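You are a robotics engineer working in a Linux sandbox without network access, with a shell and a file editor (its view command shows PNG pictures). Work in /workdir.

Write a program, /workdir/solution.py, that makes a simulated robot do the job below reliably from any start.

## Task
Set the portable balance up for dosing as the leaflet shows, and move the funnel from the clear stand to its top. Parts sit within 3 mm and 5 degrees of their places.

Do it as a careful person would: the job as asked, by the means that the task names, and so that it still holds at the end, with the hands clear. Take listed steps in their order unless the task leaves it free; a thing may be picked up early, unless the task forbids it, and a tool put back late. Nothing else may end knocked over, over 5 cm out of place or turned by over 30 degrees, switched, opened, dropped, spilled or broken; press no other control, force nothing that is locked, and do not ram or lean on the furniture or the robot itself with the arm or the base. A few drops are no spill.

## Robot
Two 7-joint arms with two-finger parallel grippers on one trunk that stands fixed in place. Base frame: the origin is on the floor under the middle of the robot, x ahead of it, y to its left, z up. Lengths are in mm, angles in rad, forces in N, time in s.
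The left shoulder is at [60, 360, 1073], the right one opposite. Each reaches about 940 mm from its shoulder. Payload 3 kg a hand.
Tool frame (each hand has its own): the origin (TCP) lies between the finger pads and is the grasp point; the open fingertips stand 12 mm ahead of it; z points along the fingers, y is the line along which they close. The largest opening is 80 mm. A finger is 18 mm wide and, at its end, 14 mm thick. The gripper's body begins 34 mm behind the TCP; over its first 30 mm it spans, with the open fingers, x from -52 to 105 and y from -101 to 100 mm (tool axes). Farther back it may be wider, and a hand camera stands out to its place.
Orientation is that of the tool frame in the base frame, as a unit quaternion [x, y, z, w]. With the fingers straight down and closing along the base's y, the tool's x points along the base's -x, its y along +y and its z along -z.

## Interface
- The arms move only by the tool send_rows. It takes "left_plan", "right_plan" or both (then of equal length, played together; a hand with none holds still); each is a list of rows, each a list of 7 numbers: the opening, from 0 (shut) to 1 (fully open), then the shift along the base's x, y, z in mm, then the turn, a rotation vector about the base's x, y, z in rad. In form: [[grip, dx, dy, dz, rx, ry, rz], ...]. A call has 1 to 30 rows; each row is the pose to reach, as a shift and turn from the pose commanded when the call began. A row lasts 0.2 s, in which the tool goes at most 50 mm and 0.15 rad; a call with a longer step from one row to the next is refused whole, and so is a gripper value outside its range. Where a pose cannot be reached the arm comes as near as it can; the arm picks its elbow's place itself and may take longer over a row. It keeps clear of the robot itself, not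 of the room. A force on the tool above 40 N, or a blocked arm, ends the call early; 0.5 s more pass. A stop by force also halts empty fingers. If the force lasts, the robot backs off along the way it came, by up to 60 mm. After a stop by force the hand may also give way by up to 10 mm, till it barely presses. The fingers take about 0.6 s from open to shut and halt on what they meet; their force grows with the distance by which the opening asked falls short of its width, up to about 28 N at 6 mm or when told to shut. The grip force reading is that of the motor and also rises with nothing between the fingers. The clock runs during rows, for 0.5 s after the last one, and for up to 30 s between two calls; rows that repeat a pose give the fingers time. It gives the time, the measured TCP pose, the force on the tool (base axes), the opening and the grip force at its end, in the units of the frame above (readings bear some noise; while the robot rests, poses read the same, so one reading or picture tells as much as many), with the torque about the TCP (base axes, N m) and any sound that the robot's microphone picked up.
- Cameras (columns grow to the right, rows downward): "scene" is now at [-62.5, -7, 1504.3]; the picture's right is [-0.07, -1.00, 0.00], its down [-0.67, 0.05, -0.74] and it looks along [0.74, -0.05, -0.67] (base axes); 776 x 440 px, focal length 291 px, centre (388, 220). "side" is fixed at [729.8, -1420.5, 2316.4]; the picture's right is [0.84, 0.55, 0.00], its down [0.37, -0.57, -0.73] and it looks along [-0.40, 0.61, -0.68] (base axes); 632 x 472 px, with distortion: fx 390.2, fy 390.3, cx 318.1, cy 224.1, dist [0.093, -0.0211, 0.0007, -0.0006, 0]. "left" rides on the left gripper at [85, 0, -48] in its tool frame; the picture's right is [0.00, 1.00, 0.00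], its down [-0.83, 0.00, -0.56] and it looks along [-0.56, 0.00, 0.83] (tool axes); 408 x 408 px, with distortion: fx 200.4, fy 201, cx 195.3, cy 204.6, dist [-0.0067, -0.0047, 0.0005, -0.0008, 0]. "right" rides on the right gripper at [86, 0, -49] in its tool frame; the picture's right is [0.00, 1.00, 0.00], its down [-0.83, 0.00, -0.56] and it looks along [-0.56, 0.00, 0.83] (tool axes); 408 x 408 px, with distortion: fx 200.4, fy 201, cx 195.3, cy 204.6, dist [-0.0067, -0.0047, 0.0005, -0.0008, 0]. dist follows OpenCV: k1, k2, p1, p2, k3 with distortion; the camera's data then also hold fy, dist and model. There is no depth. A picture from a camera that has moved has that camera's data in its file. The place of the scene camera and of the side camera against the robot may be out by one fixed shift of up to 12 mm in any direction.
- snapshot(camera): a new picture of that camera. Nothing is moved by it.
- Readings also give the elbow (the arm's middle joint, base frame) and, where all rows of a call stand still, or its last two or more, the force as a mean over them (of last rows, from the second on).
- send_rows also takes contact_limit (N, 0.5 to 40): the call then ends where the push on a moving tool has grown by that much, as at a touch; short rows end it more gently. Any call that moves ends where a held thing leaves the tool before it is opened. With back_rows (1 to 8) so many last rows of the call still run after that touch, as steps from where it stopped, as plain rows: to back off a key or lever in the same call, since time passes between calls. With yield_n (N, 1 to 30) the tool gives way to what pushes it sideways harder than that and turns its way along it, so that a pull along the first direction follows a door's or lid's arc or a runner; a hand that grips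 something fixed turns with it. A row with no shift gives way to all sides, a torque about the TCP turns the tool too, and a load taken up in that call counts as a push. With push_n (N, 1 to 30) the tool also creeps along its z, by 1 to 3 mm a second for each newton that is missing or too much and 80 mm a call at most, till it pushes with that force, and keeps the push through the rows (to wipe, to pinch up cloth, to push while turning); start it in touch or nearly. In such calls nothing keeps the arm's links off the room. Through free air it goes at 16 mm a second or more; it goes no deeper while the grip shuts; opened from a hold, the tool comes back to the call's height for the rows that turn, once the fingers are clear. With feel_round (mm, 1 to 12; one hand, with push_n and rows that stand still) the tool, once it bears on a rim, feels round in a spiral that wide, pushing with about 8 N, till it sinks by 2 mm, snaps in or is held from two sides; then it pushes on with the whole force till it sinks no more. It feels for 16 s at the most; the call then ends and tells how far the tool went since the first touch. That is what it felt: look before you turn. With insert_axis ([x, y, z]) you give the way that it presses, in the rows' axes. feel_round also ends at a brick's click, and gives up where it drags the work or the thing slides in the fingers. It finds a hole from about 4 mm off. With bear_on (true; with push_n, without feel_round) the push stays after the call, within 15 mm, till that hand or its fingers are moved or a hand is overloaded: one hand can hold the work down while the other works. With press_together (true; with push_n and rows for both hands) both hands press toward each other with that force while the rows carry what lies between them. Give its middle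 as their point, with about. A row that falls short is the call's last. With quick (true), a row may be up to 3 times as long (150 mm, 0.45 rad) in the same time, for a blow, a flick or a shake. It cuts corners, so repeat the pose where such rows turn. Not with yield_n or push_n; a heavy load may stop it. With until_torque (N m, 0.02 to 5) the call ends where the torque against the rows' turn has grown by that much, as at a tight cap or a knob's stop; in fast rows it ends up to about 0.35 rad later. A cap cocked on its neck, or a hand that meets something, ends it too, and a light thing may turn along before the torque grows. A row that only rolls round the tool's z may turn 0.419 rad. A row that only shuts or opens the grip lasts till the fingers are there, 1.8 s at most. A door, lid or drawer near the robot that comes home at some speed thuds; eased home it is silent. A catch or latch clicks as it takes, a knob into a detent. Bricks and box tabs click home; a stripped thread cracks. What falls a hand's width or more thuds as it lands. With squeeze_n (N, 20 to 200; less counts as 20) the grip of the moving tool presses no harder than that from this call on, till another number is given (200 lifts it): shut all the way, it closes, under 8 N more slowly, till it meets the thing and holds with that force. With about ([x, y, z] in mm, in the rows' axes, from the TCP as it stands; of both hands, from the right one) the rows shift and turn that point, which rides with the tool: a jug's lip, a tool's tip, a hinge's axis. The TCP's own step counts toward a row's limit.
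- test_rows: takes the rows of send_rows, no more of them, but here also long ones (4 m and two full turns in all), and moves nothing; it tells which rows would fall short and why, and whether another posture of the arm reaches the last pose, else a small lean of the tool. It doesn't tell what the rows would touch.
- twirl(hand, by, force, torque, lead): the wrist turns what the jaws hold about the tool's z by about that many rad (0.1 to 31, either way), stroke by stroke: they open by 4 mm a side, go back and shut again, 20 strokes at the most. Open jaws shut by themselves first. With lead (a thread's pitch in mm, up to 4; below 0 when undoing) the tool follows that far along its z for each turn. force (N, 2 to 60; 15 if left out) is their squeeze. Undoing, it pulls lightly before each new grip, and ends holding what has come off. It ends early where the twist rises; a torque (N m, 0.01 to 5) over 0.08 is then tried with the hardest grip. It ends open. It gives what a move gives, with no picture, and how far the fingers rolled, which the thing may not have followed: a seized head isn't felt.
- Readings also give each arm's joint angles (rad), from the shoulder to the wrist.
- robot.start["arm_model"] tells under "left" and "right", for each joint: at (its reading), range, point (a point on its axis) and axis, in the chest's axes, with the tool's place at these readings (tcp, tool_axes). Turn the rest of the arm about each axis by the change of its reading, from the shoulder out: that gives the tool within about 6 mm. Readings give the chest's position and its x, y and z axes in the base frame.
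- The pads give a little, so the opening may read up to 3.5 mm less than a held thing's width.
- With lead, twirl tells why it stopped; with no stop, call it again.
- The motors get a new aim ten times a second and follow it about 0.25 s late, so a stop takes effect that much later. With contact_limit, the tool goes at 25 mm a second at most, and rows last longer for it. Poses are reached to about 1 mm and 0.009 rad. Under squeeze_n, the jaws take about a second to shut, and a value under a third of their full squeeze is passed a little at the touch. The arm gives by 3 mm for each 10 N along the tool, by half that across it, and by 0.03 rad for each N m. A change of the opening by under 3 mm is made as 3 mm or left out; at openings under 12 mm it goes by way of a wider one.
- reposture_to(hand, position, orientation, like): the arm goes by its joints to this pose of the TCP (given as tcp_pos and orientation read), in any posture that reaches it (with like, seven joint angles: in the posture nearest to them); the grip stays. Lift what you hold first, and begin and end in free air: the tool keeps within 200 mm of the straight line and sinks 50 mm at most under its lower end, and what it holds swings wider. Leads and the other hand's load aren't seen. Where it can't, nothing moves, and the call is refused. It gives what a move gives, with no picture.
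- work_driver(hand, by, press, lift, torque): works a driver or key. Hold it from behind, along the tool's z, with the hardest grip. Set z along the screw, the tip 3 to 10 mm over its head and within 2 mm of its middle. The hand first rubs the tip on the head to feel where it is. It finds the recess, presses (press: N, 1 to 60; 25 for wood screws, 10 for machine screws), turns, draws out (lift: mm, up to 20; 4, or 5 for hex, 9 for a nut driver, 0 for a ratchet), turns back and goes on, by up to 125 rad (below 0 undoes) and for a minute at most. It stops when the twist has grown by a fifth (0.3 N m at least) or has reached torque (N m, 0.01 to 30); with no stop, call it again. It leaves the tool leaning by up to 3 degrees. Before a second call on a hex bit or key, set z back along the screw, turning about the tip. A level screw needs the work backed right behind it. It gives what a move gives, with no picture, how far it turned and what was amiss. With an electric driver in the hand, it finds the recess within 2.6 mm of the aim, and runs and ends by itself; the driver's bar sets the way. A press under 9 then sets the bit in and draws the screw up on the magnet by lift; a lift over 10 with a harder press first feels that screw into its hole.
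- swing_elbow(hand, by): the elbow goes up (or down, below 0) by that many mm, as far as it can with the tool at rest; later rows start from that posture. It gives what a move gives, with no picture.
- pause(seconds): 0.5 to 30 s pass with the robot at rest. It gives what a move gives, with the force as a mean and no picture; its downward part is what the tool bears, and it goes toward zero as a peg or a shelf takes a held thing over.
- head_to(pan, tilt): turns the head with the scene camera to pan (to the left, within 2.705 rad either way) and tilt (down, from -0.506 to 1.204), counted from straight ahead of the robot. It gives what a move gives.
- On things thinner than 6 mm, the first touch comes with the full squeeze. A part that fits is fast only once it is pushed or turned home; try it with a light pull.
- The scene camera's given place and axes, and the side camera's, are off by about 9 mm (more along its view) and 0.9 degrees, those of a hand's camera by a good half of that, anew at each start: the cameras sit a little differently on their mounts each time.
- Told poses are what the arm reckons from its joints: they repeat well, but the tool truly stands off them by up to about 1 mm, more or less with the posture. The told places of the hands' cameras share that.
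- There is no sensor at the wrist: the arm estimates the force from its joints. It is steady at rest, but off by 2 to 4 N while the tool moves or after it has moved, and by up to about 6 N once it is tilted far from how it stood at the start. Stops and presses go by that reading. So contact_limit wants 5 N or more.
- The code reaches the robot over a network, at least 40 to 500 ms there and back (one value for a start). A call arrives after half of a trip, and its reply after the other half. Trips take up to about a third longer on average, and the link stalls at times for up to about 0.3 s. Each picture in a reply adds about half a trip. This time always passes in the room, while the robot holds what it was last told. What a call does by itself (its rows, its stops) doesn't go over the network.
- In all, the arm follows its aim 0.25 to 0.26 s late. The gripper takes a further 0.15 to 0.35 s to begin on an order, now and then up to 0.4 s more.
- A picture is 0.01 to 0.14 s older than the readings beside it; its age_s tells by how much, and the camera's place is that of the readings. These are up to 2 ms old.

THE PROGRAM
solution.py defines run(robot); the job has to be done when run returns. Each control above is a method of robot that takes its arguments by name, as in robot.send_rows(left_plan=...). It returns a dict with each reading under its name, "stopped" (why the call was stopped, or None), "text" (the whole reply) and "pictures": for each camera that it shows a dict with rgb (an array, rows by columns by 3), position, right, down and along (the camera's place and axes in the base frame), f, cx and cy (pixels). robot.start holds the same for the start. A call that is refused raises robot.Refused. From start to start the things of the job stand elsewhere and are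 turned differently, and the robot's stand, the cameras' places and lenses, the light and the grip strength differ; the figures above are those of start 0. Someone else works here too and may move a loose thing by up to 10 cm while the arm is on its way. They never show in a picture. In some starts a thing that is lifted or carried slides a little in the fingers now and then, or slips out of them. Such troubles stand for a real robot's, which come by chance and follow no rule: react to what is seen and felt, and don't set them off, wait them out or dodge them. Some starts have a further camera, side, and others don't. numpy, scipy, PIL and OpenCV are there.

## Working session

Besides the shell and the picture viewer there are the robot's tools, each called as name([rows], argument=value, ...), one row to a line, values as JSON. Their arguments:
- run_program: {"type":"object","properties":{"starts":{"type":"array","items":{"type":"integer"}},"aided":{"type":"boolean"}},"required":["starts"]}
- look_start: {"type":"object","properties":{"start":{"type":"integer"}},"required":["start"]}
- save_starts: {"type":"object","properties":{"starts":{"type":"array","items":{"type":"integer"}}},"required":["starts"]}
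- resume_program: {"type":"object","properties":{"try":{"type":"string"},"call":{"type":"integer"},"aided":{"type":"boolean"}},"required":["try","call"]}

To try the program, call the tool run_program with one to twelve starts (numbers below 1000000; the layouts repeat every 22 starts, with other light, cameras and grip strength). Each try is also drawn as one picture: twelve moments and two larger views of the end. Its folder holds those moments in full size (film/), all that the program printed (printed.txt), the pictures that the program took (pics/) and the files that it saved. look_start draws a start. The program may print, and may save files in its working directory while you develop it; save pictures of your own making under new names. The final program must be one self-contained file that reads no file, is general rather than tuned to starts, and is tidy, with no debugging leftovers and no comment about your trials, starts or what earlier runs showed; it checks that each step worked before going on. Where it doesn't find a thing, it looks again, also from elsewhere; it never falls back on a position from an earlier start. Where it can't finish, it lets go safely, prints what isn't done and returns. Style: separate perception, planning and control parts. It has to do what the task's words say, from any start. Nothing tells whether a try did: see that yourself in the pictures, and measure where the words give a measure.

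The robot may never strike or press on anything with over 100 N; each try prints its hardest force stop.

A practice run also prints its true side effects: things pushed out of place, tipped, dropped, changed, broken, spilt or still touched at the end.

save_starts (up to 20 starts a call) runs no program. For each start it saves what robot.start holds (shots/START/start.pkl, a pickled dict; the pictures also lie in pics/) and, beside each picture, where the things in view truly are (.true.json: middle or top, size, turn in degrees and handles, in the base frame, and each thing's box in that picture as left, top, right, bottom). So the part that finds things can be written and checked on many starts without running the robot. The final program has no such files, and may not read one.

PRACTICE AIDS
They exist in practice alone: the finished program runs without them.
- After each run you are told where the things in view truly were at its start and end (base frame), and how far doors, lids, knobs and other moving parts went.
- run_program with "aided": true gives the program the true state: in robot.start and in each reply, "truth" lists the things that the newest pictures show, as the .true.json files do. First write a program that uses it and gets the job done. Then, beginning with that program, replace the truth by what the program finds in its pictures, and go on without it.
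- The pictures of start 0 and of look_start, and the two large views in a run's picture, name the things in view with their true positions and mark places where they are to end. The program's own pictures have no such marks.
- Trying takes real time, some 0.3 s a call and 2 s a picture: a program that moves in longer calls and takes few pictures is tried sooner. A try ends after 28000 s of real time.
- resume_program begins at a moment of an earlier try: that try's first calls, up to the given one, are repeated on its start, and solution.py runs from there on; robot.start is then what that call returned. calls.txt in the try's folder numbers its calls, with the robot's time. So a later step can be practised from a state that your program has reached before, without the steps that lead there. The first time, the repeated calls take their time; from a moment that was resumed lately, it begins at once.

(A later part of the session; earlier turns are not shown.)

```bash
cd /workdir && ls && ls runs | tail -20 && wc -l src/*.py && cat dev/lg.sh && cat runs/040_start8/printed.txt | head -50
```

```text
__pycache__
dev
pics
runs
shots
solution.py
src
start0
truth.py
v
036_start40
036_start41
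036_start42
036_start43
036_start55
037_start0
037_start1
037_start10
037_start12
037_start13
037_start2
037_start3
037_start4
037_start5
037_start6
037_start8
037_start9
038_start1
039_start10
040_start8
   144 src/a_geometry.py
   117 src/b_shapes_core.py
   158 src/c_shapes.py
   182 src/d_perception_core.py
   224 src/e_fit.py
   216 src/e_scene.py
    96 src/f_planning_core.py
   393 src/f_planning_more.py
   106 src/g_control.py
   422 src/h_job.py
  2058 total
#!/bin/sh
# usage: lg.sh rundir first last [grep -v pattern]
awk -v a=$2 -v b=$3 '$1>=a && $1<=b' /workdir/runs/$1/log.txt | sed 's/ \[[0-9.]*s\]//; s/ t [0-9.]* q7 [-0-9.,]*//; s/{.contact_limit.: /{/; s/   */ /g; s/left joints allow[^|]*|//; s/right joints allow[^|]*|//; s/STOP stopped in row/STOP/; s/TRUE \[[^]]*\] //' | grep -v "${4:-NOTHING}" | cut -c1-${W:-170}
```

```bash
cd /workdir && cat src/h_job.py
```

```text
# ======================================================================================
# The job
# ======================================================================================

# Each look of a survey: the point aimed at (x, and y toward the arm's own side), the distance, the
# heading (toward that side) and the pitch.
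SURVEYS = (((740, 230, 400, 0, 20), (770, 90, 400, -35, 34), (760, 130, 340, -85, 38),
            (790, 170, 400, -140, 14), (780, 260, 330, -185, 4), (690, 210, 330, -185, 22)),
           ((680, 330, 300, -180, 10), (860, 320, 360, -10, 40), (860, 130, 380, -25, 42), (660, 80, 340, -40, 20)))
PARKED, PARKED_WIDE = (500, 330, 300), (380, 660, 300)
# The heading and the pitch of each look at the place where a thing was lost.
LOOKS_ROUND = ((75, 28), (30, 15), (-10, 34), (-55, 40), (-100, 38), (-145, 30), (-190, 25))
# Where a part is tried, one place after the other, till it enters its seat: ahead and to the left.
SIDESTEPS = ((0, 0), (1.3, 0), (-1.3, 0), (0, 1.2), (0, -1.2), (2.5, 0), (-2.5, 0), (0, 0))
POST_SQUEEZE = 12.0
DRAG_PUSH = 8.0
ATTEMPTS = 12


class Job:
    def __init__(self, robot):
        self.robot = robot
        self.arms = [Arm(robot, side) for side in SIDE_SIGN]
        self.scene = Scene()
        self.balance_home = None
        self.transfer = None

    def partner(self, arm):
        return self.arms[1 - self.arms.index(arm)]

    def arm_for(self, transfer):
        return next(arm for arm in self.arms if arm.reach is transfer.reach)

    def arms_by_nearness(self, thing):
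        return sorted(self.arms, key=lambda arm: np.linalg.norm(arm.reach.shoulder - thing.position))

    # ---- moving and looking

    def look(self, arm):
        picture = self.robot.snapshot(camera=arm.side)["pictures"][arm.side]
        blockers = [Thing(hand_shape(round(arm.width), False), arm.pose), *self.partner(arm).bodies()]
        return View(arm.side, picture, self.scene.mounts[arm.side], blockers)

    def try_travel(self, arm, pose):
        """Takes the arm to the pose, if there is a clear way that it can follow."""
        pace = (28, 6) if arm.load else (42, 7.5)
        arm.aim = arm.pose
        paths = clear_paths(arm.reach, arm.aim, pose, max(arm.width, arm.opening), arm.load,
                            self.scene.obstacles(), self.partner(arm).bodies(), *pace)
        path = next(filter(arm.can_follow, itertools.islice(paths, 12)), None)
        if path and not drive({arm: path + path[-1:]}):
            raise Trouble(f"the {arm.side} arm was stopped on its way")
        return path is not None

    def travel(self, arm, pose):
        """Takes the arm to the pose. Tells whether the other arm could stay where it was."""
        if self.try_travel(arm, pose):
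            return True
        for place in (PARKED, PARKED_WIDE):
            self.park(self.partner(arm), place)
            if self.try_travel(arm, pose):
                return False
        raise Trouble(f"the {arm.side} arm has no clear way")

    def park(self, arm, place=PARKED):
        x, y, height = place
        if not self.try_travel(arm, frame((x, arm.reach.sign * y, self.scene.bench + height), tool_turn(0, 0))):
            raise Trouble(f"the {arm.side} arm has no clear way back")

    def survey(self, arm, looks):
        views, sign = [], arm.reach.sign
        arm.opening = FULL_OPENING
        for x, y, away, heading, pitch in looks:
            self.travel(arm, looking_at(np.array([x, sign * y, self.scene.bench]), away, sign * heading, pitch))
            views.append(self.look(arm))
        self.park(arm)
        return views

    def look_round(self, arm, thing):
        """Views of the place where the thing was, from all sides that the arm can get to."""
        target, arm.opening = np.array([*thing.position[:2], self.scene.bench + 30]), FULL_OPENING
        poses = [looking_at(target, 340, arm.reach.sign * heading, pitch) for heading, pitch in LOOKS_ROUND]
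        views = [self.look(arm) for pose in poses if arm.reach.allows(pose, SPARE_REACH) and self.try_travel(arm, pose)]
        self.park(arm)
        return views

    def find_everything(self):
        views = []
        for looks in SURVEYS:
            for arm in self.arms:
                views += self.survey(arm, looks)
            self.scene.calibrate(views)
            if all([self.scene.seek(views, thing) for thing in list(self.scene.unfound)]):
                self.balance_home = self.scene.balance.pose
                return
        raise Stuck("the " + ", ".join(thing.shape.name for thing in self.scene.unfound) + " could not be found")

    def find_again(self, thing, views):
        """Seeks a thing that is not where it was: in the views at hand, then from elsewhere."""
        if self.scene.seek(views, thing):
            return
        arm, partner = self.arms_by_nearness(thing)
        self.rise(arm)
        self.park(partner)
        if self.scene.seek(self.look_round(arm, thing), thing):
            return
        for looks in SURVEYS:
            for seeker in (arm, partner):
                if self.scene.seek(self.survey(seeker, looks), thing):
                    return
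        raise Stuck(f"the {thing.shape.name} could not be found again")

    def rise(self, arm):
        """Goes straight up till the fingertips, or the foot of what they hold, are over everything loose."""
        lowest = (arm.pose @ arm.load.in_hand)[2, 3] if arm.load else arm.pose[2, 3] - 15
        by = max(self.scene.bench + CRUISING_HEIGHT - lowest, 0)
        if by > 1:
            arm.move_to(raised(arm.aim, by), 20, None)

    # ---- the balance

    def bring_balance_into_reach(self):
        """Slides the balance a little by its two front posts, if a pane's slots are out of reach."""
        scene, balance = self.scene, self.scene.balance
        reach = self.arms_by_nearness(scene.waiting[PANE][0])[0].reach
        spare, wanted = pane_reach(reach, balance.pose), AMPLE_REACH - 8 if scene.waiting[PAN] else SPARE_REACH
        if spare > wanted:
            return
        goal = plan_balance_move(reach, balance, self.balance_home, scene.beside(*scene.company(balance)))
        if pane_reach(reach, goal) < max(spare + 5, wanted):
            return
        grasps = {arm: post_grasp(arm.reach.sign, 15) for arm in self.arms}
        for arm, grasp in grasps.items():
            self.rise(arm)
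            self.park(arm)
        for arm, grasp in grasps.items():
            arm.opening = 36
            self.travel(arm, raised(balance.pose @ grasp, 60))
        views = [self.look(arm) for arm in self.arms]
        if not scene.confirm(views, balance):
            raise Trouble("the balance is not where it was")
        drive({arm: arm.reach.line(arm.aim, raised(balance.pose @ grasp, 30), 10) for arm, grasp in grasps.items()})
        if not drive({arm: arm.reach.line(arm.aim, balance.pose @ grasp, 4) for arm, grasp in grasps.items()},
                     GENTLE_CONTACT):
            raise Trouble("a finger met something at the balance's posts")
        for arm in self.arms:
            arm.opening = POST_SQUEEZE
        drive({arm: [arm.aim] * 5 for arm in self.arms})
        for _ in range(ATTEMPTS):
            steps = sliding(balance.pose, goal, 4)
            arrived = drive({arm: [step @ grasp for step in steps] for arm, grasp in grasps.items()}, 25)
            scene.move(balance, balance_between(*[arm.pose for arm in self.arms], balance.position[2]))
            if arrived:
                break
        for arm in self.arms:
            arm.opening = 36
        drive({arm: [arm.aim] * 5 for arm in self.arms})
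        drive({arm: arm.reach.line(arm.aim, raised(arm.aim, 60), 12) for arm in self.arms})
        views = [self.look(arm) for arm in self.arms]
        if not scene.confirm(views, balance):
            self.find_again(balance, views)
        for arm in self.arms:
            self.park(arm)

    # ---- one part

    def post_observer(self, arm, transfer, seat):
        """Sets the other hand's camera where it sees the part enter its seat."""
        observer, scene = self.partner(arm), self.scene
        hover = raised(transfer.goal, seat.depth + HOVER_GAP)
        poses = [pose @ transfer.grasp for pose in (hover, transfer.goal, transfer.source,
                                                    raised(transfer.source, CRUISING_HEIGHT))]
        worker = [body for pose in poses for body in arm_bodies(arm.reach, pose, GRIPS[seat.part].opening)]
        sights = apply(hover, np.vstack([solid.skin for solid in seat.part.solids]))
        sights = sights[sights[:, 2] < poses[0][2, 3] - 10]
        posts = view_poses(observer.reach, hover[:3, 3], arm.reach.angles(poses[0])[0], sights, scene.obstacles(),
                           worker + arm.bodies())
        observer.opening = FULL_OPENING
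        if not any(self.try_travel(observer, post) for post in itertools.islice(posts, 10)):
            raise Trouble("there is no place to watch from")

    def sight(self, arm, part):
        if not self.scene.confirm([self.look(arm)], part):
            raise Trouble(f"the {part.shape.name} is not where it was")

    def go_over(self, arm, transfer):
        part = transfer.part
        part.pose, arm.opening = transfer.source, GRIPS[part.shape].opening
        gap = max(self.scene.bench + CRUISING_HEIGHT - part.position[2] - part.shape.height, 30)
        self.travel(arm, raised(part.pose @ transfer.grasp, grasp_depth(part.shape, transfer.grasp) + gap))

    def pick_up(self, arm, transfer):
        """Takes the part from above, looking at it again and again on the way down."""
        scene, part, grip = self.scene, transfer.part, GRIPS[transfer.part.shape]
        just_over = grasp_depth(part.shape, transfer.grasp) + 10
        self.sight(arm, part)
        arm.move_to(raised(part.pose @ transfer.grasp, just_over), 15, None)
        self.sight(arm, part)
        arm.settle(raised(part.pose @ transfer.grasp, just_over))
        arm.move_to(raised(arm.aim, -just_over), 4, GENTLE_CONTACT)
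        scene.confirm([self.look(arm)], part)
        load = Load(part, inverse(transfer.grasp), inverse(arm.pose) @ part.pose)
        transfer.source = part.pose = arm.pose @ load.in_hand
        arm.set_opening(0)
        if not grip.is_met_by(arm.width):
            raise Trouble(f"the {part.shape.name} was not between the fingers")
        scene.waiting[part.shape].remove(part)
        arm.load = load
        arm.move_to(raised(arm.aim, 30), 5)
        self.rise(arm)

    def pinch(self, arm, transfer, seat):
        """Takes a tumbled pane by one of its long edges."""
        scene, pane, grasp = self.scene, transfer.part, transfer.grasp
        opening, tools = pinch_poses(transfer.source, grasp, transfer.skew)
        pane.pose, arm.opening = transfer.source, opening + PINCH_PLAY
        self.park(self.partner(arm))
        self.travel(arm, tools[0] @ frame(-45 * Z))
        self.sight(arm, pane)
        _, tools = pinch_poses(pane.pose, grasp, transfer.skew)
        arm.settle(tools[0] @ frame(-32 * Z))
        arm.move_to(arm.aim @ frame(32 * Z), 3, GENTLE_CONTACT)
        if transfer.skew:
            arm.set_opening(max(opening + 2, 13))
            drive({arm: [arm.aim @ inverse(tools[0]) @ tool for tool in tools + tools[-1:]]}, FIRM_CONTACT)
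        arm.set_opening(0)
        if not GRIPS[PANE].is_met_by(arm.width):
            raise Trouble("the pane was not between the fingers")
        scene.waiting[PANE].remove(pane)
        arm.load = Load(pane, inverse(grasp), inverse(grasp), ROUGHLY_KNOWN)
        transfer.source = nearest_like(PANE, scene.free_slots()[0], arm.pose @ inverse(grasp))
        arm.move_to(raised(arm.aim, 30), 5)
        self.rise(arm)
        self.post_observer(arm, transfer, seat)

    def line_up(self, arm, seat, aside):
        """Brings the held part just over its seat, as both cameras see it, and then aside by a little."""
        scene, load = self.scene, arm.load
        for _ in range(5):
            views = [self.look(arm), self.look(self.partner(arm))]
            if not scene.measure_held(views, load, arm.pose, seat):
                raise Trouble(f"the {seat.part.name} is not in the hand as it should be")
            hover = raised(nearest_like(seat.part, scene.place_of(seat), load.thing.pose), seat.depth + HOVER_GAP)
            hover = shifted(hover, turn(Z, arm.reach.angles(arm.pose)[0])[:, :2] @ aside)
            miss = twist_between(load.thing.pose, hover)
            if np.less(sizes(miss * (1, 1, 0.3, 1, 1, 1)), seat.play).all():
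                break
            arm.settle(hover @ inverse(load.in_hand))

    def put_in(self, arm, transfer, seat):
        """Carries the held part to its seat and lowers it in."""
        scene, load = self.scene, arm.load

        def height():
            return (arm.pose @ load.in_hand)[2, 3] - scene.place_of(seat)[2, 3]

        arrival = raised(nearest_like(seat.part, scene.place_of(seat), transfer.goal), seat.depth + ARRIVAL_GAP)
        high = raised(arrival, max(scene.bench + CRUISING_HEIGHT - arrival[2, 3], 0))
        if not self.travel(arm, high @ inverse(load.in_hand)):
            self.post_observer(arm, transfer, seat)
        arm.move_to(arrival @ inverse(load.in_hand))
        for aside in SIDESTEPS:
            self.line_up(arm, seat, aside)
            top = arm.aim
            if arm.feel_to(raised(top, -min(height(), HOVER_GAP + 8)), 1.5) and height() > 1:
                arm.feel_to(raised(arm.aim, -height()), 3, 10)
            if height() < min(seat.depth / 2.4, 5):
                return
            arm.move_to(top)
        raise Trouble(f"the {seat.part.name} would not go in")

    def set_down(self, arm, place):
        """Puts the held part down by feel, where it waits again."""
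        in_hand = arm.load.in_hand
        self.rise(arm)
        self.travel(arm, raised(place, self.scene.bench + CRUISING_HEIGHT - place[2, 3]) @ inverse(in_hand))
        arm.move_to(raised(place, 60) @ inverse(in_hand), 15, None)
        for aside in SIDESTEPS:
            arm.settle(shifted(raised(place, 30), place[:3, :2] @ aside) @ inverse(in_hand))
            arm.feel_to(raised(arm.aim, -30), 3)
            if (arm.pose @ in_hand)[2, 3] < place[2, 3] + 12:
                break
        part = self.let_go(arm)
        part.pose = upright((*part.position[:2], place[2, 3]), yaw_of(part.pose))
        self.scene.waiting[part.shape].append(part)
        self.rise(arm)

    def let_go(self, arm):
        """Opens the fingers and draws them off the part, which is handed back."""
        load, arm.load = arm.load, None
        part = load.thing
        part.pose = arm.pose @ load.in_hand
        arm.set_opening(GRIPS[part.shape].opening)
        arm.feel_to(raised(arm.aim, grasp_depth(part.shape, inverse(load.taken)) + 35), 5, FIRM_CONTACT)
        return part

    def check_seat(self, part, seat):
        """Looks whether the part sits right, and notes it if so. Tells whether it is at the seat at all."""
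        miss = self.scene.measure_seated([self.look(arm) for arm in self.arms], part, seat)
        if np.less(miss, np.minimum(3 * np.array(seat.play), TOLERANCE)).all():
            self.scene.seated[seat] = part
        return np.isfinite(miss).all()

    def drag(self, thing, plan):
        """Draws a thing that can't be taken where it lies along under the fingertips, and finds it again."""
        arm = self.arms_by_nearness(thing)[0]
        drag = plan(arm.reach, thing, self.scene)
        if not drag:
            raise Stuck(f"the {thing.shape.name} can't be taken where it lies")
        self.park(self.partner(arm))
        arm.opening = drag.opening
        self.travel(arm, raised(drag.poses[0], 40))
        self.sight(arm, thing)
        if not arm.feel_to(raised(drag.poses[0], -8), 3):
            way = [pose for a, b in zip(drag.poses, drag.poses[1:]) for pose in arm.reach.line(a, b, 6, 5)]
            for first in range(0, len(way), MOST_ROWS):
                sunk = (arm.aim - drag.poses[0])[2, 3]
                drive({arm: [raised(pose, sunk) for pose in way[first:first + MOST_ROWS]]}, push=DRAG_PUSH)
            thing.pose = drag.poses[-1] @ inverse(drag.poses[0]) @ thing.pose
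        arm.move_to(raised(arm.aim, 40), 10, None)
        arm.opening = FULL_OPENING
        self.rise(arm)
        self.find_again(thing, [self.look(arm)])

    # ---- the whole

    def advance(self, seat):
        """Takes the next step toward filling the seat."""
        scene, self.transfer = self.scene, None
        if seat.part in (PAN, PANE) and len(scene.waiting[PANE]) == len(RACK_SLOTS):
            self.bring_balance_into_reach()
        reaches, tumbled = [arm.reach for arm in self.arms], list(filter(scene.is_tumbled, scene.waiting[seat.part]))
        transfer, whole_way = plan_step(reaches, seat, scene)
        if not transfer and tumbled:
            transfer = plan_pinch(reaches, tumbled[0], scene.place_of(seat), scene)
        if not transfer and tumbled:
            return self.drag(tumbled[0], plan_pane_drag)
        if not transfer and seat.part is LID:
            return self.drag(scene.waiting[LID][0], plan_lid_drag)
        if not transfer:
            raise Stuck(f"the {seat.part.name} or its place is out of reach")
        arm, self.transfer = self.arm_for(transfer), transfer
        if transfer.part in tumbled:
            self.pinch(arm, transfer, seat)
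        elif whole_way:
            self.go_over(arm, transfer)
            self.post_observer(arm, transfer, seat)
            self.pick_up(arm, transfer)
        else:
            self.go_over(arm, transfer)
            self.park(self.partner(arm))
            self.pick_up(arm, transfer)
            return self.set_down(arm, transfer.goal)
        self.put_in(arm, transfer, seat)
        self.check_seat(self.let_go(arm), seat)
        self.rise(arm)
        if seat not in scene.seated:
            raise Trouble(f"the {seat.part.name} does not seem to sit right")

    def free_hands(self):
        """Puts back what is still held, and lifts both hands clear."""
        for arm in self.arms:
            if arm.load and not arm.lost_load:
                self.set_down(arm, self.transfer.source)
            arm.load = None
            arm.set_opening(max(arm.opening, arm.width + 12))
            self.rise(arm)

    def recover(self, seat):
        """Frees the hands after a step went wrong, and finds out how things lie now."""
        scene, transfer = self.scene, self.transfer
        self.free_hands()
        part = transfer.part if transfer else scene.waiting[seat.part][0]
        arm = self.arm_for(transfer) if transfer else self.arms_by_nearness(part)[0]
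        self.find_again(scene.balance, [self.look(arm) for arm in self.arms])
        if part not in scene.waiting[part.shape]:
            over_seat = np.linalg.norm((arm.pose - scene.place_of(seat))[:2, 3]) < 80
            at_seat = over_seat and self.check_seat(part, seat)
            if seat in scene.seated:
                return
            scene.waiting[part.shape].append(part)
            if at_seat:
                return
            part.pose = transfer.source
        self.find_again(part, [self.look(arm)])

    def fill(self, seat):
        troubled = False
        for _ in range(ATTEMPTS):
            try:
                if troubled:
                    self.recover(seat)
                if seat not in self.scene.seated:
                    self.advance(seat)
                troubled = False
            except Trouble as trouble:
                print(f"Trying again, as {trouble}.")
                troubled = True
            if seat in self.scene.seated:
                return
        raise Stuck(f"the {seat.part.name} could not be put in")

    def withdraw(self):
        """Ends with empty hands, clear of everything."""
        for step in (self.free_hands, *(functools.partial(self.park, arm) for arm in self.arms)):
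            try:
                step()
            except Trouble as trouble:
                print(f"While withdrawing, {trouble}.")


def run(robot):
    job = Job(robot)
    try:
        job.find_everything()
        for seat in SEATS:
            job.fill(seat)
    except (Stuck, Trouble) as reason:
        print(f"Stopped, as {reason}.")
    job.withdraw()
    undone = [seat.name for seat in SEATS if seat not in job.scene.seated]
    print("Not done: " + "; ".join(undone) if undone else "The balance is set up.")
```

```bash
cd /workdir && ls runs/040_start8 && cat runs/040_start8/printed.txt | head -40; grep -n "TROUBLE\|MOVED\|ODD\|plan_p" runs/040_start8/log.txt | cut -c1-220 | head -50
```

```text
calls.txt
events.pkl
film
film.png
log.txt
pics
printed.txt
solution.py
2:1 ODD [('glass pane', [717.0, 96.0, 741.0], 31.0, 108)]
35:39 ODD [('glass pane', [717.0, 96.0, 741.0], 31.0, 107)]
74:73 MOVED pane rack [-2.  4.  0.  0.]
93:90 TROUBLE the pane does not seem to sit right
121:112 ODD [('glass pane', [416.0, 207.0, 370.0], 168.0, 49), ('glass pane', [717.0, 96.0, 741.0], 31.0, 107)]
122:112 TROUBLE the pane slipped out of the fingers
126:113 ODD [('glass pane', [385.0, -64.0, 1.0], 15.0, 90), ('glass pane', [717.0, 96.0, 741.0], 31.0, 107)]
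147:142 plan_pinch NONE [10.6s]
148:142 plan_pane_drag 0 4 [733.5  66.8 747.8] [-90.  10.   0.] -> [697.5  54.8 747.8] [-90.  10.   0.] [0.6s]
154:148 ODD [('glass pane', [385.0, -64.0, 1.0], 15.0, 90), ('glass pane', [718.0, 96.0, 740.0], 31.0, 107)]
156:149 ODD [('glass pane', [385.0, -64.0, 1.0], 15.0, 90), ('glass pane', [694.0, 90.0, 731.0], 29.0, 96)]
157:149 MOVED pane rack [-9.  3.  0. -3.]
159:150 ODD [('glass pane', [385.0, -64.0, 1.0], 15.0, 90), ('glass pane', [693.0, 89.0, 731.0], 28.0, 96)]
177:174 plan_pinch NONE [9.1s]
178:174 plan_pane_drag NONE [1.1s]
179:174 TROUBLE STUCK the pane can't be taken where it lies
```

```bash
cd /workdir && cat src/f_planning_core.py src/f_planning_more.py
```

```text
# ======================================================================================
# Planning
# ======================================================================================

SIDE_SIGN = {"left": 1, "right": -1}
FINGERS_DOWN = np.diag([-1.0, 1.0, -1.0])
CAMERA_IN_TOOL = frame((85.5, 0, -48.5), np.array([[0, 1, 0], [-0.8265, 0, -0.563], [-0.563, 0, 0.8265]]).T)
CAMERA_PITCH = 34.3
UPPER_ARM, LOWER_ARM, WRIST_OFFSET, TOOL_LENGTH = 326.6, 392.8, 88.0, 207.0
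ROLL_RANGE = (-192, 100)
FOREARM_KINK, LEAST_BEND, LEAST_STRETCH = 12.0, 15.0, 330.0


def tool_turn(heading, tilt, lean=0.0):
    """The tool's orientation. Untilted, the fingers point down and the camera looks toward the
    heading. The tilt swings the fingers toward the heading, about the line along which they close."""
    return Rotation.from_euler("ZYX", (heading, -tilt, lean), degrees=True).as_matrix() @ FINGERS_DOWN


def looking_at(target, away, heading, pitch):
    """The tool pose that has its camera that far from the target, pitched that far from straight down."""
    rotation = tool_turn(heading, pitch - CAMERA_PITCH)
    camera = frame(rotation=rotation) @ CAMERA_IN_TOOL
    return frame(target - away * camera[:3, 2] - camera[:3, 3], rotation)


def forearm_thing(wrist, elbow):
    axis = unit(elbow - wrist)
    across = unit(np.cross(Z, axis))
    return Thing(FOREARM, frame(wrist, np.c_[across, np.cross(axis, across), axis]))


class Reach:
    """Where one arm can go with its elbow up."""

    def __init__(self, side, shoulder):
        self.sign, self.shoulder = SIDE_SIGN[side], np.asarray(shoulder, float)

    def spare(self, pose):
        """How much farther the arm could stretch."""
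        to_shoulder = self.shoulder - apply(pose, -TOOL_LENGTH * Z)
        axial = to_shoulder @ pose[:3, 2]
        radial = np.sqrt(max(to_shoulder @ to_shoulder - axial ** 2, 0))
        return UPPER_ARM + LOWER_ARM - np.hypot(axial, radial - WRIST_OFFSET)

    def wrist_and_elbow(self, pose, rounds=2):
        flange, axis = apply(pose, -TOOL_LENGTH * Z), pose[:3, 2]
        elbow = self.shoulder
        for _ in range(rounds):
            back = elbow - flange
            wrist = flange + WRIST_OFFSET * unit(back - (back @ axis) * axis)
            line = wrist - self.shoulder
            length = np.linalg.norm(line)
            part = (UPPER_ARM ** 2 - LOWER_ARM ** 2 + length ** 2) / (2 * length)
            up = unit(Z - line * line[2] / length ** 2)
            elbow = self.shoulder + part * line / length + np.sqrt(max(UPPER_ARM ** 2 - part ** 2, 0)) * up
        return wrist, elbow

    def angles(self, pose):
        """Heading, tilt and lean of the tool, with the heading counted the way that the wrist rolls."""
        heading, pitch, lean = Rotation.from_matrix(pose[:3, :3] @ FINGERS_DOWN).as_euler("ZYX", degrees=True)
        line = pose[:3, 3] - self.shoulder
        middle = np.degrees(np.arctan2(line[1], line[0])) + self.sign * np.mean(ROLL_RANGE)
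        return np.array([middle + wrap(heading - middle), -pitch, lean])

    def allows(self, pose, spare):
        """Whether the pose is in reach, with the wrist's joints away from their ends."""
        if self.spare(pose) < spare:
            return False
        wrist, elbow = self.wrist_and_elbow(pose)
        outward = unit(unit(wrist - elbow) + unit(wrist - self.shoulder)) @ pose[:3, :3]
        middle = np.mean(ROLL_RANGE)
        roll = middle + wrap(-self.sign * np.degrees(np.arctan2(outward[1], -outward[0])) - middle)
        return (ROLL_RANGE[0] < roll < ROLL_RANGE[1] and outward[2] < np.cos(np.radians(20))
                and np.linalg.norm(wrist - self.shoulder) > LEAST_STRETCH)

    def bend(self, pose):
        """The angle by which the hand hangs below the forearm's line. Near zero, the wrist may flip."""
        forearm = unit(np.subtract(*self.wrist_and_elbow(pose, 1)))
        below = unit(forearm * forearm[2] - Z)
        return np.degrees(np.arctan2(pose[:3, 2] @ below, pose[:3, 2] @ forearm)) - FOREARM_KINK

    def eased(self, pose):
        """The pose with as much of its tilt taken back as keeps the wrist from flipping."""
        heading, tilt, lean = self.angles(pose)
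        poses = (frame(pose[:3, 3], tool_turn(heading, share * tilt, lean)) for share in np.linspace(1, 0, 26))
        return next((pose for pose in poses if self.bend(pose) > LEAST_BEND), pose)

    def line(self, start, end, step=25.0, swing=6.0):
        """Poses from start (left out) to end, at most a step and a swing apart."""
        first, last = self.angles(start), self.angles(end)
        n = int(max(distance(start, end) / step, np.linalg.norm(last - first) / swing)) + 1
        return [frame(start[:3, 3] + k * (end - start)[:3, 3], tool_turn(*(first + k * (last - first))))
                for k in np.arange(1, n + 1) / n]


FULL_OPENING = 80.0
SPARE_REACH = 10.0
SAFE_GAP = 15.0
ARM_GAP = 60.0
CRUISING_HEIGHT = 177.0
ARRIVAL_GAP, HOVER_GAP = 30.0, 5.0
AWKWARD = 9.0
STANDS_ALONE = (PAN, VIAL, LID, CUP)


def arm_bodies(reach, pose, opening, load=None):
    bodies = [Thing(hand_shape(round(opening)), pose), forearm_thing(*reach.wrist_and_elbow(pose))]
    return bodies + ([Thing(load.thing.shape, pose @ load.in_hand)] if load else [])


def clear_paths(reach, start, end, opening, load, obstacles, other_arm, step, swing):
    """Clear ways between two poses, the best first: straight, or else higher up and nearer to the shoulder."""
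    def gaps(pose):
        bodies = arm_bodies(reach, pose, opening, load)
        return np.array([clearance(bodies, obstacles, SAFE_GAP), clearance(bodies, other_arm, ARM_GAP)])

    def via(pose, height, pull):
        back = unit((reach.shoulder - pose[:3, 3]) * (1, 1, 0))
        return shifted(pose, pull * back + (height - pose[2, 3]) * Z)

    def through(stops):
        return [pose for a, b in zip(stops, stops[1:]) if not np.allclose(a, b, atol=1e-4)
                for pose in reach.line(a, b, step, swing)] or [end]

    if gaps(end)[1] < ARM_GAP / 2:
        return
    needed = np.minimum(gaps(start), gaps(end)) - 2
    ways = [[]]
    for lift, pull in sorted(itertools.product((0, 25, 50, 90, 150), (0, 40, 90, 160)), key=sum):
        height = max(start[2, 3], end[2, 3]) + lift
        ways.append([via(start, height, 0), via(start, height, pull), via(end, height, pull), via(end, height, 0)])
        ways.append(ways[-1][1:3])
    for vias in ways:
        path = through([start, *map(reach.eased, through([start, *vias, end])), end])
        if (all(reach.allows(pose, SPARE_REACH / 2) for pose in path[2:])
                and all((gaps(pose) >= needed).all() for pose in path)):
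            yield path


@dataclass(frozen=True)
class Grip:
    """How a part is held: its width between the pads, the opening to come and go with, the least
    heights on the part of the fingertips and of the palm, and the places along the part that may be used."""
    width: float
    opening: float
    tips: float
    palm: float = 0.0
    offsets: tuple = (0,)

    def is_met_by(self, width):
        return max(self.width - 4.5, 1) < width < self.width + 2.5

    def tool_pose(self, spin, tilt, offset):
        rotation, cos, sin = tool_turn(0, tilt), np.cos(np.radians(tilt)), abs(np.sin(np.radians(tilt)))
        pads = max(self.tips + 8.5 * cos + 9 * sin, self.palm - 37.5 * cos + 14 * sin)
        return upright((0, 0, 0), spin) @ frame(offset * X + pads * Z - 3.5 * rotation[:, 2], rotation)


ROUND_OFFSETS = (0, 4, -4, 8, -8, 11, -11)
GRIPS = {PAN: Grip(33, 52, 15.5), VIAL: Grip(24.5, 44, 20), PANE: Grip(3, 20, 67, 106, (0, 12, -12, 24, -24)),
         LID: Grip(49, 70, 15.5, 0, ROUND_OFFSETS), CUP: Grip(48, 66, 24, 0, ROUND_OFFSETS), FUNNEL: Grip(55, 72, 76)}


def grasp_depth(shape, grasp):
    """How far the fingertips reach down past the part's top."""
    return shape.height - apply(grasp, [(9, 0, 12), (-9, 0, 12)])[:, 2].min()


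@dataclass
class Transfer:
    """A way for one arm to move one part: the grasp is the tool's pose on the part, and the source and
    the goal are the part's poses, turned in one of the ways in which it looks the same."""
    cost: float
    reach: Reach
    part: Thing
    grasp: np.ndarray
    source: np.ndarray
    goal: np.ndarray
    skew: float = 0.0


def catches_pane(pose, obstacles):
    """Whether fingers that shut in that pose would meet a pane among the obstacles."""
    return clearance([thing for thing in obstacles if thing.shape is PANE], [Thing(hand_shape(0), pose)], 0) < 0


def station_cost(reach, pose, top, opening, obstacles):
    """How awkward it is to come straight down to the pose from the top height; inf if it can't be done."""
    high = raised(pose, max(top - pose[2, 3], 0))
    spare = min(reach.spare(pose), reach.spare(high))
    if spare < SPARE_REACH / 2 or not (reach.allows(pose, 0) and reach.allows(high, 0)):
        return np.inf
    gap = 12.0
    for height in np.arange(pose[2, 3], high[2, 3], 35.0):
        hand, forearm = arm_bodies(reach, raised(pose, height - pose[2, 3]), opening)
        gap = min(clearance([hand], obstacles, gap), clearance([forearm], obstacles, gap + 8) - 8)
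        if gap < 0.5:
            return np.inf
    if catches_pane(pose, obstacles):
        return np.inf
    tightness = 3 * max(3 - gap, 0) + max(SPARE_REACH - spare, 0)
    return (max(35 - spare, 0) / 15) ** 2 + ((12 - gap) / 5) ** 2 + tightness + abs(reach.angles(pose)[0]) / 300


def plan_transfer(reach, part, place, obstacles, bench, best_yet=np.inf):
    """The least awkward transfer of the part to the place, or None. A round part is best put in with
    the hand facing ahead, so that the other hand can watch from the side."""
    shape, grip = part.shape, GRIPS[part.shape]
    alike = [upright((0, 0, 0), yaw) for yaw in np.arange(0, 360, shape.period or 7.5)]
    spins = np.arange(0, 90, 15) if shape is LID else (0,)
    ways = [((tilt / 25) ** 2 + (offset / (24 if shape is PANE else 4)) ** 2, spin, tilt, offset)
            for spin in spins for tilt in range(-50, 51, 5) for offset in grip.offsets]
    best = None
    for cost, *way in sorted(ways):
        grasp, ends = grip.tool_pose(*way), []
        for pose in (place, part.pose):
            if cost >= best_yet:
                break
            top = max(bench + CRUISING_HEIGHT, pose[2, 3] + 50) + grasp[2, 3]
            own = arm_bodies(reach, pose @ grasp, grip.opening)[:1]
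            if clearance(own, [Thing(shape, pose)], 2) < 2:
                break
            costs = [station_cost(reach, pose @ turned @ grasp, top, grip.opening, obstacles) for turned in alike]
            if pose is place and not shape.period:
                costs += 3 * np.array([(pose @ turned @ grasp)[0, 1] ** 2 for turned in alike])
            cost += min(costs)
            ends.append(pose @ alike[np.argmin(costs)])
        if len(ends) == 2 and cost < best_yet:
            best_yet, best = cost, Transfer(cost, reach, part, grasp, ends[1], ends[0])
    return best


def best_transfer(reaches, parts, place, scene):
    """The best transfer of one of the parts to the place, by the nearer arm if it can; or None."""
    best = None
    for reach in sorted(reaches, key=lambda reach: np.linalg.norm(reach.shoulder - parts[0].position)):
        for part in parts:
            best = plan_transfer(reach, part, place, scene.obstacles(part), scene.bench,
                                 best.cost - 0.2 if best else np.inf) or best
        if best:
            break
    return best


def plan_halfway(reaches, part, place, scene, most_cost):
    """A transfer to a free spot on the bench from which the part is easily taken on to the place, or None."""
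    spots = [Thing(part.shape, upright((x, y, scene.bench), yaw_of(part.pose)))
             for x in range(610, 771, 40) for y in range(-380, 301, 40)]
    spots = [spot for spot in spots if clearance([spot], scene.beside(part), 35) >= 35]
    for spot in sorted(spots, key=lambda spot: distance(spot.pose, part.pose))[:12]:
        if any(plan_transfer(reach, spot, place, scene.obstacles(part), scene.bench, AWKWARD / 2) for reach in reaches):
            first = best_transfer(reaches, [part], spot.pose, scene)
            return first if first and first.cost < most_cost else None
    return None


def plan_step(reaches, seat, scene):
    """A transfer of a part to the seat or else halfway to it (or None), and whether it goes the whole way."""
    parts, place = scene.ready(seat.part), scene.place_of(seat)
    direct = best_transfer(reaches, parts, place, scene) if parts else None
    cost = direct.cost if direct else np.inf
    if cost > AWKWARD and seat.part in STANDS_ALONE:
        halfway = plan_halfway(reaches, parts[0], place, scene, cost - 4)
        if halfway:
            return halfway, False
    return direct, True


PINCH_PLAY = 12.0


def pinch_poses(pose, grasp, skew):
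    """How a tumbled pane in that pose is taken by its top edge, with the pads at a skew to it.

    Gives the opening at which both fingers just touch it, and the tool's poses as the lower pad
    swings that edge up about the other one, till the pane lies along the pads."""
    opening = (grasp_depth(PANE, grasp) * abs(np.sin(np.radians(skew))) + 3) / np.cos(np.radians(skew))
    top, hinged = frame(PANE.height * Z), [frame(rotation=turn(X, angle)) for angle in np.linspace(0, skew, 13)]
    centred = frame((0, -np.sign(skew) * (opening - 3) / 2, -PANE.height))
    return opening, [pose @ swung @ top @ rest @ centred @ grasp for swung, rest in zip(hinged, hinged[::-1])]


def plan_pinch(reaches, pane, place, scene):
    """The least awkward transfer of a tumbled pane to the place, or None."""
    obstacles, half_turn = scene.obstacles(pane), upright((0, 0, 0), 180)
    poses = [pane.pose @ flip @ spin for flip in (np.eye(4), PANE_UPSIDE_DOWN) for spin in (np.eye(4), half_turn)]
    ways = []
    for pose, depth, skew, tilt, offset in itertools.product(poses, (26, 19, 13), range(0, 66, 5), range(-40, 41, 10),
                                                             GRIPS[PANE].offsets):
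        slant = np.degrees(np.arctan2(abs(pose[2, 1]), pose[2, 2]))
        if -5 < slant - skew < 50:
            cost = (skew / 30) ** 2 + ((slant - skew) / 30) ** 2 + (tilt / 25) ** 2 + (offset / 24) ** 2 + 60 / depth
            ways.append((cost, pose, -np.sign(pose[2, 1]) * skew, (depth, tilt, offset)))

    @functools.cache
    def grasp_for(depth, tilt, offset):
        return replace(GRIPS[PANE], tips=PANE.height - depth).tool_pose(0, tilt, offset)

    @functools.cache
    def at_place(reach, way):
        top = place[2, 3] + POST_TOP + grasp_for(*way)[2, 3] - DECK + ARRIVAL_GAP
        return min(((station_cost(reach, goal @ grasp_for(*way), top, GRIPS[PANE].opening, obstacles), goal)
                    for goal in (place, place @ half_turn)), key=lambda option: option[0])

    best = None
    for (cost, pose, skew, way), reach in itertools.product(sorted(ways, key=lambda way: way[0]), reaches):
        if best and cost >= best.cost:
            break
        opening, tools = pinch_poses(pose, grasp_for(*way), skew)
        tools = [tools[0], tools[0] @ frame(-20 * Z), tools[0] @ frame(-40 * Z), *tools[3::3], raised(tools[-1], 60)]
        gap = 6.0
        for tool in tools:
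            within_reach = reach.allows(tool, SPARE_REACH) and reach.bend(tool) > LEAST_BEND / 2
            gap = clearance(arm_bodies(reach, tool, opening + PINCH_PLAY), obstacles, gap) if within_reach else 0
            if gap < 1:
                break
        else:
            cost += ((6 - gap) / 2.5) ** 2 + at_place(reach, way)[0]
            if cost < (best.cost if best else np.inf) and not catches_pane(tools[0], obstacles):
                best = Transfer(cost, reach, pane, grasp_for(*way), pose, at_place(reach, way)[1], skew)
    return best


@dataclass
class Drag:
    """The tool's poses while its fingertips, at that opening, press on a thing and draw it along."""
    opening: float
    poses: list


def best_drag(reach, spot, headings, opening, steps, obstacles):
    """The least awkward way to press on the spot and take it through the steps, or None."""
    drags = []
    for heading, tilt in itertools.product(headings, range(-50, 51, 10)):
        press = frame(spot, tool_turn(heading, tilt)) @ frame((-9 * np.sign(tilt), 0, -12))
        poses = [press] + [step @ press for step in steps]
        cost = (tilt / 25) ** 2
        for pose in poses[::-1][::3] + poses[:1]:
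            cost += station_cost(reach, pose, spot[2] + 40, opening, obstacles) if cost < np.inf else 0
        drags.append((cost, Drag(opening, poses)))
    cost, drag = min(drags, key=lambda option: option[0])
    return drag if cost < np.inf else None


def plan_lid_drag(reach, lid, scene):
    """A drag that draws a lid which is out of reach nearer by its rim; or None."""
    back = unit((reach.shoulder - lid.position) * (1, 1, 0))
    spots = apply(lid.pose, [61 * (u + k * v) + PLATE * Z for u, v in SIDES for k in np.linspace(-1, 1, 9)])
    spot, heading = max(spots, key=lambda spot: spot @ back), np.degrees(np.arctan2(back[1], back[0]))
    beside = scene.beside(lid)
    needed = clearance([lid], beside, 6) - 1
    for length, swing in itertools.product((70, 45, 25), (0, 20, -20, 40, -40)):
        steps = [frame(k * length * turn(Z, swing) @ back) for k in (0.5, 1)]
        if clearance([Thing(LID, steps[-1] @ lid.pose)], beside, needed) >= needed:
            drag = best_drag(reach, spot, [heading], 0, steps, scene.obstacles(lid))
            if drag:
                return drag
    return None


SLIDE_STEP, SLIDE_TURN = 12.0, 15.0
# A pane on the bench can be pinched when a corner juts out and its middle is this far from the edge.
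EDGE_INSET = 24.0


def slide_steps(pane, beside, is_short_by, turns):
    """The shortest way to slide the pane among the things beside it till it is short of its goal by
    no more steps. Each step is a motion from where the pane lies now; there are none if there is no way."""
    middle = (pane.pose @ PANE_MIDDLE)[:3, 3]
    needed = clearance([pane], beside, 5) - 2.5
    moves = [(i, j, 0) for i in (-1, 0, 1) for j in (-1, 0, 1)] + [(0, 0, k) for k in turns]

    def step_to(i, j, k):
        return upright(middle + SLIDE_STEP * (i * X + j * Y), SLIDE_TURN * k) @ frame(-middle)

    queue, reached = [(0.0, 0.0, [(0, 0, 0)])], set()
    while queue and len(reached) < 5000:
        _, length, cells = heapq.heappop(queue)
        if cells[-1] in reached:
            continue
        reached.add(cells[-1])
        slid = Thing(PANE, step_to(*cells[-1]) @ pane.pose)
        if clearance([slid], beside, needed) >= needed:
            short = is_short_by(slid)
            if not short:
                return [step_to(*cell) for cell in cells[1:]]
            for move in moves:
                longer = length + np.linalg.norm(move)
                heapq.heappush(queue, (longer + 1.5 * short, longer, cells + [tuple(np.add(cells[-1], move))]))
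    return []


def plan_pane_drag(reach, pane, scene):
    """A drag for a pane that can't be pinched as it lies: to the bench's front edge if it is flat on
    the bench, or else a little way off what it rests on; or None."""
    beside, middle = scene.beside(pane), pane.pose @ PANE_MIDDLE

    def short_of_edge(slid):
        seen_from_edge = inverse(scene.bench_edge) @ slid.pose @ PANE_MIDDLE
        return (abs(round((seen_from_edge[0, 3] - EDGE_INSET) / SLIDE_STEP))
                + abs(round(wrap(yaw_of(seen_from_edge) - 45, 90) / SLIDE_TURN)))

    normal = middle[:3, 1] * np.sign(middle[2, 1])
    if normal[2] < np.cos(np.radians(55)):
        return None
    if middle[2, 3] < scene.bench + 4:
        steps, opening = slide_steps(pane, beside, short_of_edge, (-1, 1)), 40
    else:
        steps, opening = slide_steps(pane, beside, lambda slid: clearance([slid], beside, 20) < 20, ())[:3], 0
    downhill = normal * normal[2] - Z
    spot = middle[:3, 3] + 1.5 * normal + 30 * downhill / max(np.linalg.norm(downhill), 0.2)
    return steps and best_drag(reach, spot, range(0, 360, 30), opening, steps, beside)


def view_poses(reach, target, crossing, sights, obstacles, other_arm):
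    """Tool poses, the best first, from which the camera sees the sights about the target, looking well
    across the heading that is given as crossing."""
    def oddness(away, heading, pitch):
        return (((away - 240) / 90) ** 2 + ((pitch - 60) / 18) ** 2 + ((heading + reach.sign * 50) / 80) ** 2
                + (max(65 - abs(wrap(heading - crossing, 180)), 0) / 15) ** 2)

    choices = itertools.product(range(220, 461, 40), -reach.sign * np.arange(-40, 151, 8), range(40, 81, 10))
    opaque, ready = [thing for thing in obstacles + other_arm if thing.shape.opaque], []
    for odd, choice in sorted((oddness(*choice), choice) for choice in choices):
        while ready and ready[0][0] <= odd:
            yield looking_at(target, *heapq.heappop(ready)[1])
        pose = looking_at(target, *choice)
        if not reach.allows(pose, 2 * SPARE_REACH) or reach.bend(pose) < 0:
            continue
        bodies = arm_bodies(reach, pose, FULL_OPENING)
        if clearance(bodies, obstacles, 35) >= 35 and clearance(bodies, other_arm, ARM_GAP) >= ARM_GAP:
            hidden = np.any([thing.hides(sights, (pose @ CAMERA_IN_TOOL)[:3, 3], -1) for thing in opaque], axis=0)
            heapq.heappush(ready, (odd + 15 * hidden.mean(), choice))
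    for _, choice in sorted(ready):
        yield looking_at(target, *choice)


MOST_BALANCE_SHIFT, MOST_BALANCE_TURN = 43.0, 20.0
AMPLE_REACH = 28.0
BALANCE_MIDDLE = np.array([-30.0, 0, 0])


def pane_reach(reach, balance):
    """The reach that the arm has to spare at the farthest pane, with the balance in that pose."""
    grasps = [GRIPS[PANE].tool_pose(spin, tilt, -24) for spin in (0, 180) for tilt in (20, 30)]
    return min(max(reach.spare(balance @ seat.pose @ grasp) for grasp in grasps)
               for seat in SEATS if seat.part is PANE)


def sliding(start, end, step):
    """Upright poses from start (left out) to end."""
    swing = wrap(yaw_of(end) - yaw_of(start))
    n = int((distance(start, end) + abs(swing)) / step) + 1
    return [upright(start[:3, 3] + k * (end - start)[:3, 3], yaw_of(start) + k * swing)
            for k in np.arange(1, n + 1) / n]


def plan_balance_move(reach, balance, home, obstacles):
    """A pose near the balance's home that it can slide to, and that brings all its slots into reach."""
    options = []
    for shift, bearing, swing in itertools.product(np.linspace(0, MOST_BALANCE_SHIFT, 8), range(0, 360, 10),
                                                   np.linspace(-1, 1, 17) * MOST_BALANCE_TURN):
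        pose = upright(home[:3, 3] + turn(Z, bearing) @ (shift * X), yaw_of(home) + swing)
        middle_shift = np.linalg.norm(apply(pose, BALANCE_MIDDLE) - apply(home, BALANCE_MIDDLE))
        if middle_shift <= MOST_BALANCE_SHIFT and (pose - home)[:2, 3] @ (reach.shoulder - home[:3, 3])[:2] >= 0:
            options.append((min(pane_reach(reach, pose), AMPLE_REACH) - shift / 50 - abs(swing) / 10, pose))
    needed = min(clearance([balance], obstacles, 9) - 1, 8)
    for _, pose in sorted(options, key=lambda option: -option[0]):
        if all(clearance([Thing(BALANCE, step)], obstacles, needed) >= needed
               for step in sliding(balance.pose, pose, 10)[::-1]):
            return pose
    return balance.pose


def post_grasp(sign, tilt):
    """The tool's pose on the balance for holding the front post on the left (1) or the right (-1)."""
    middle = (POST_INNER + POST_OUTER) / 2
    return frame((-middle, sign * middle, POST_TOP - 13), tool_turn(-sign * 90, tilt))


def balance_between(left_tool, right_tool, bench):
    """The balance's pose when the hands hold its front posts."""
    left, right = left_tool[:3, 3], right_tool[:3, 3]
    x, y, _ = (left + right) / 2
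    yaw = np.degrees(np.arctan2(right[0] - left[0], left[1] - right[1]))
    return upright((x, y, bench), yaw) @ frame((POST_INNER + POST_OUTER) / 2 * X)
```

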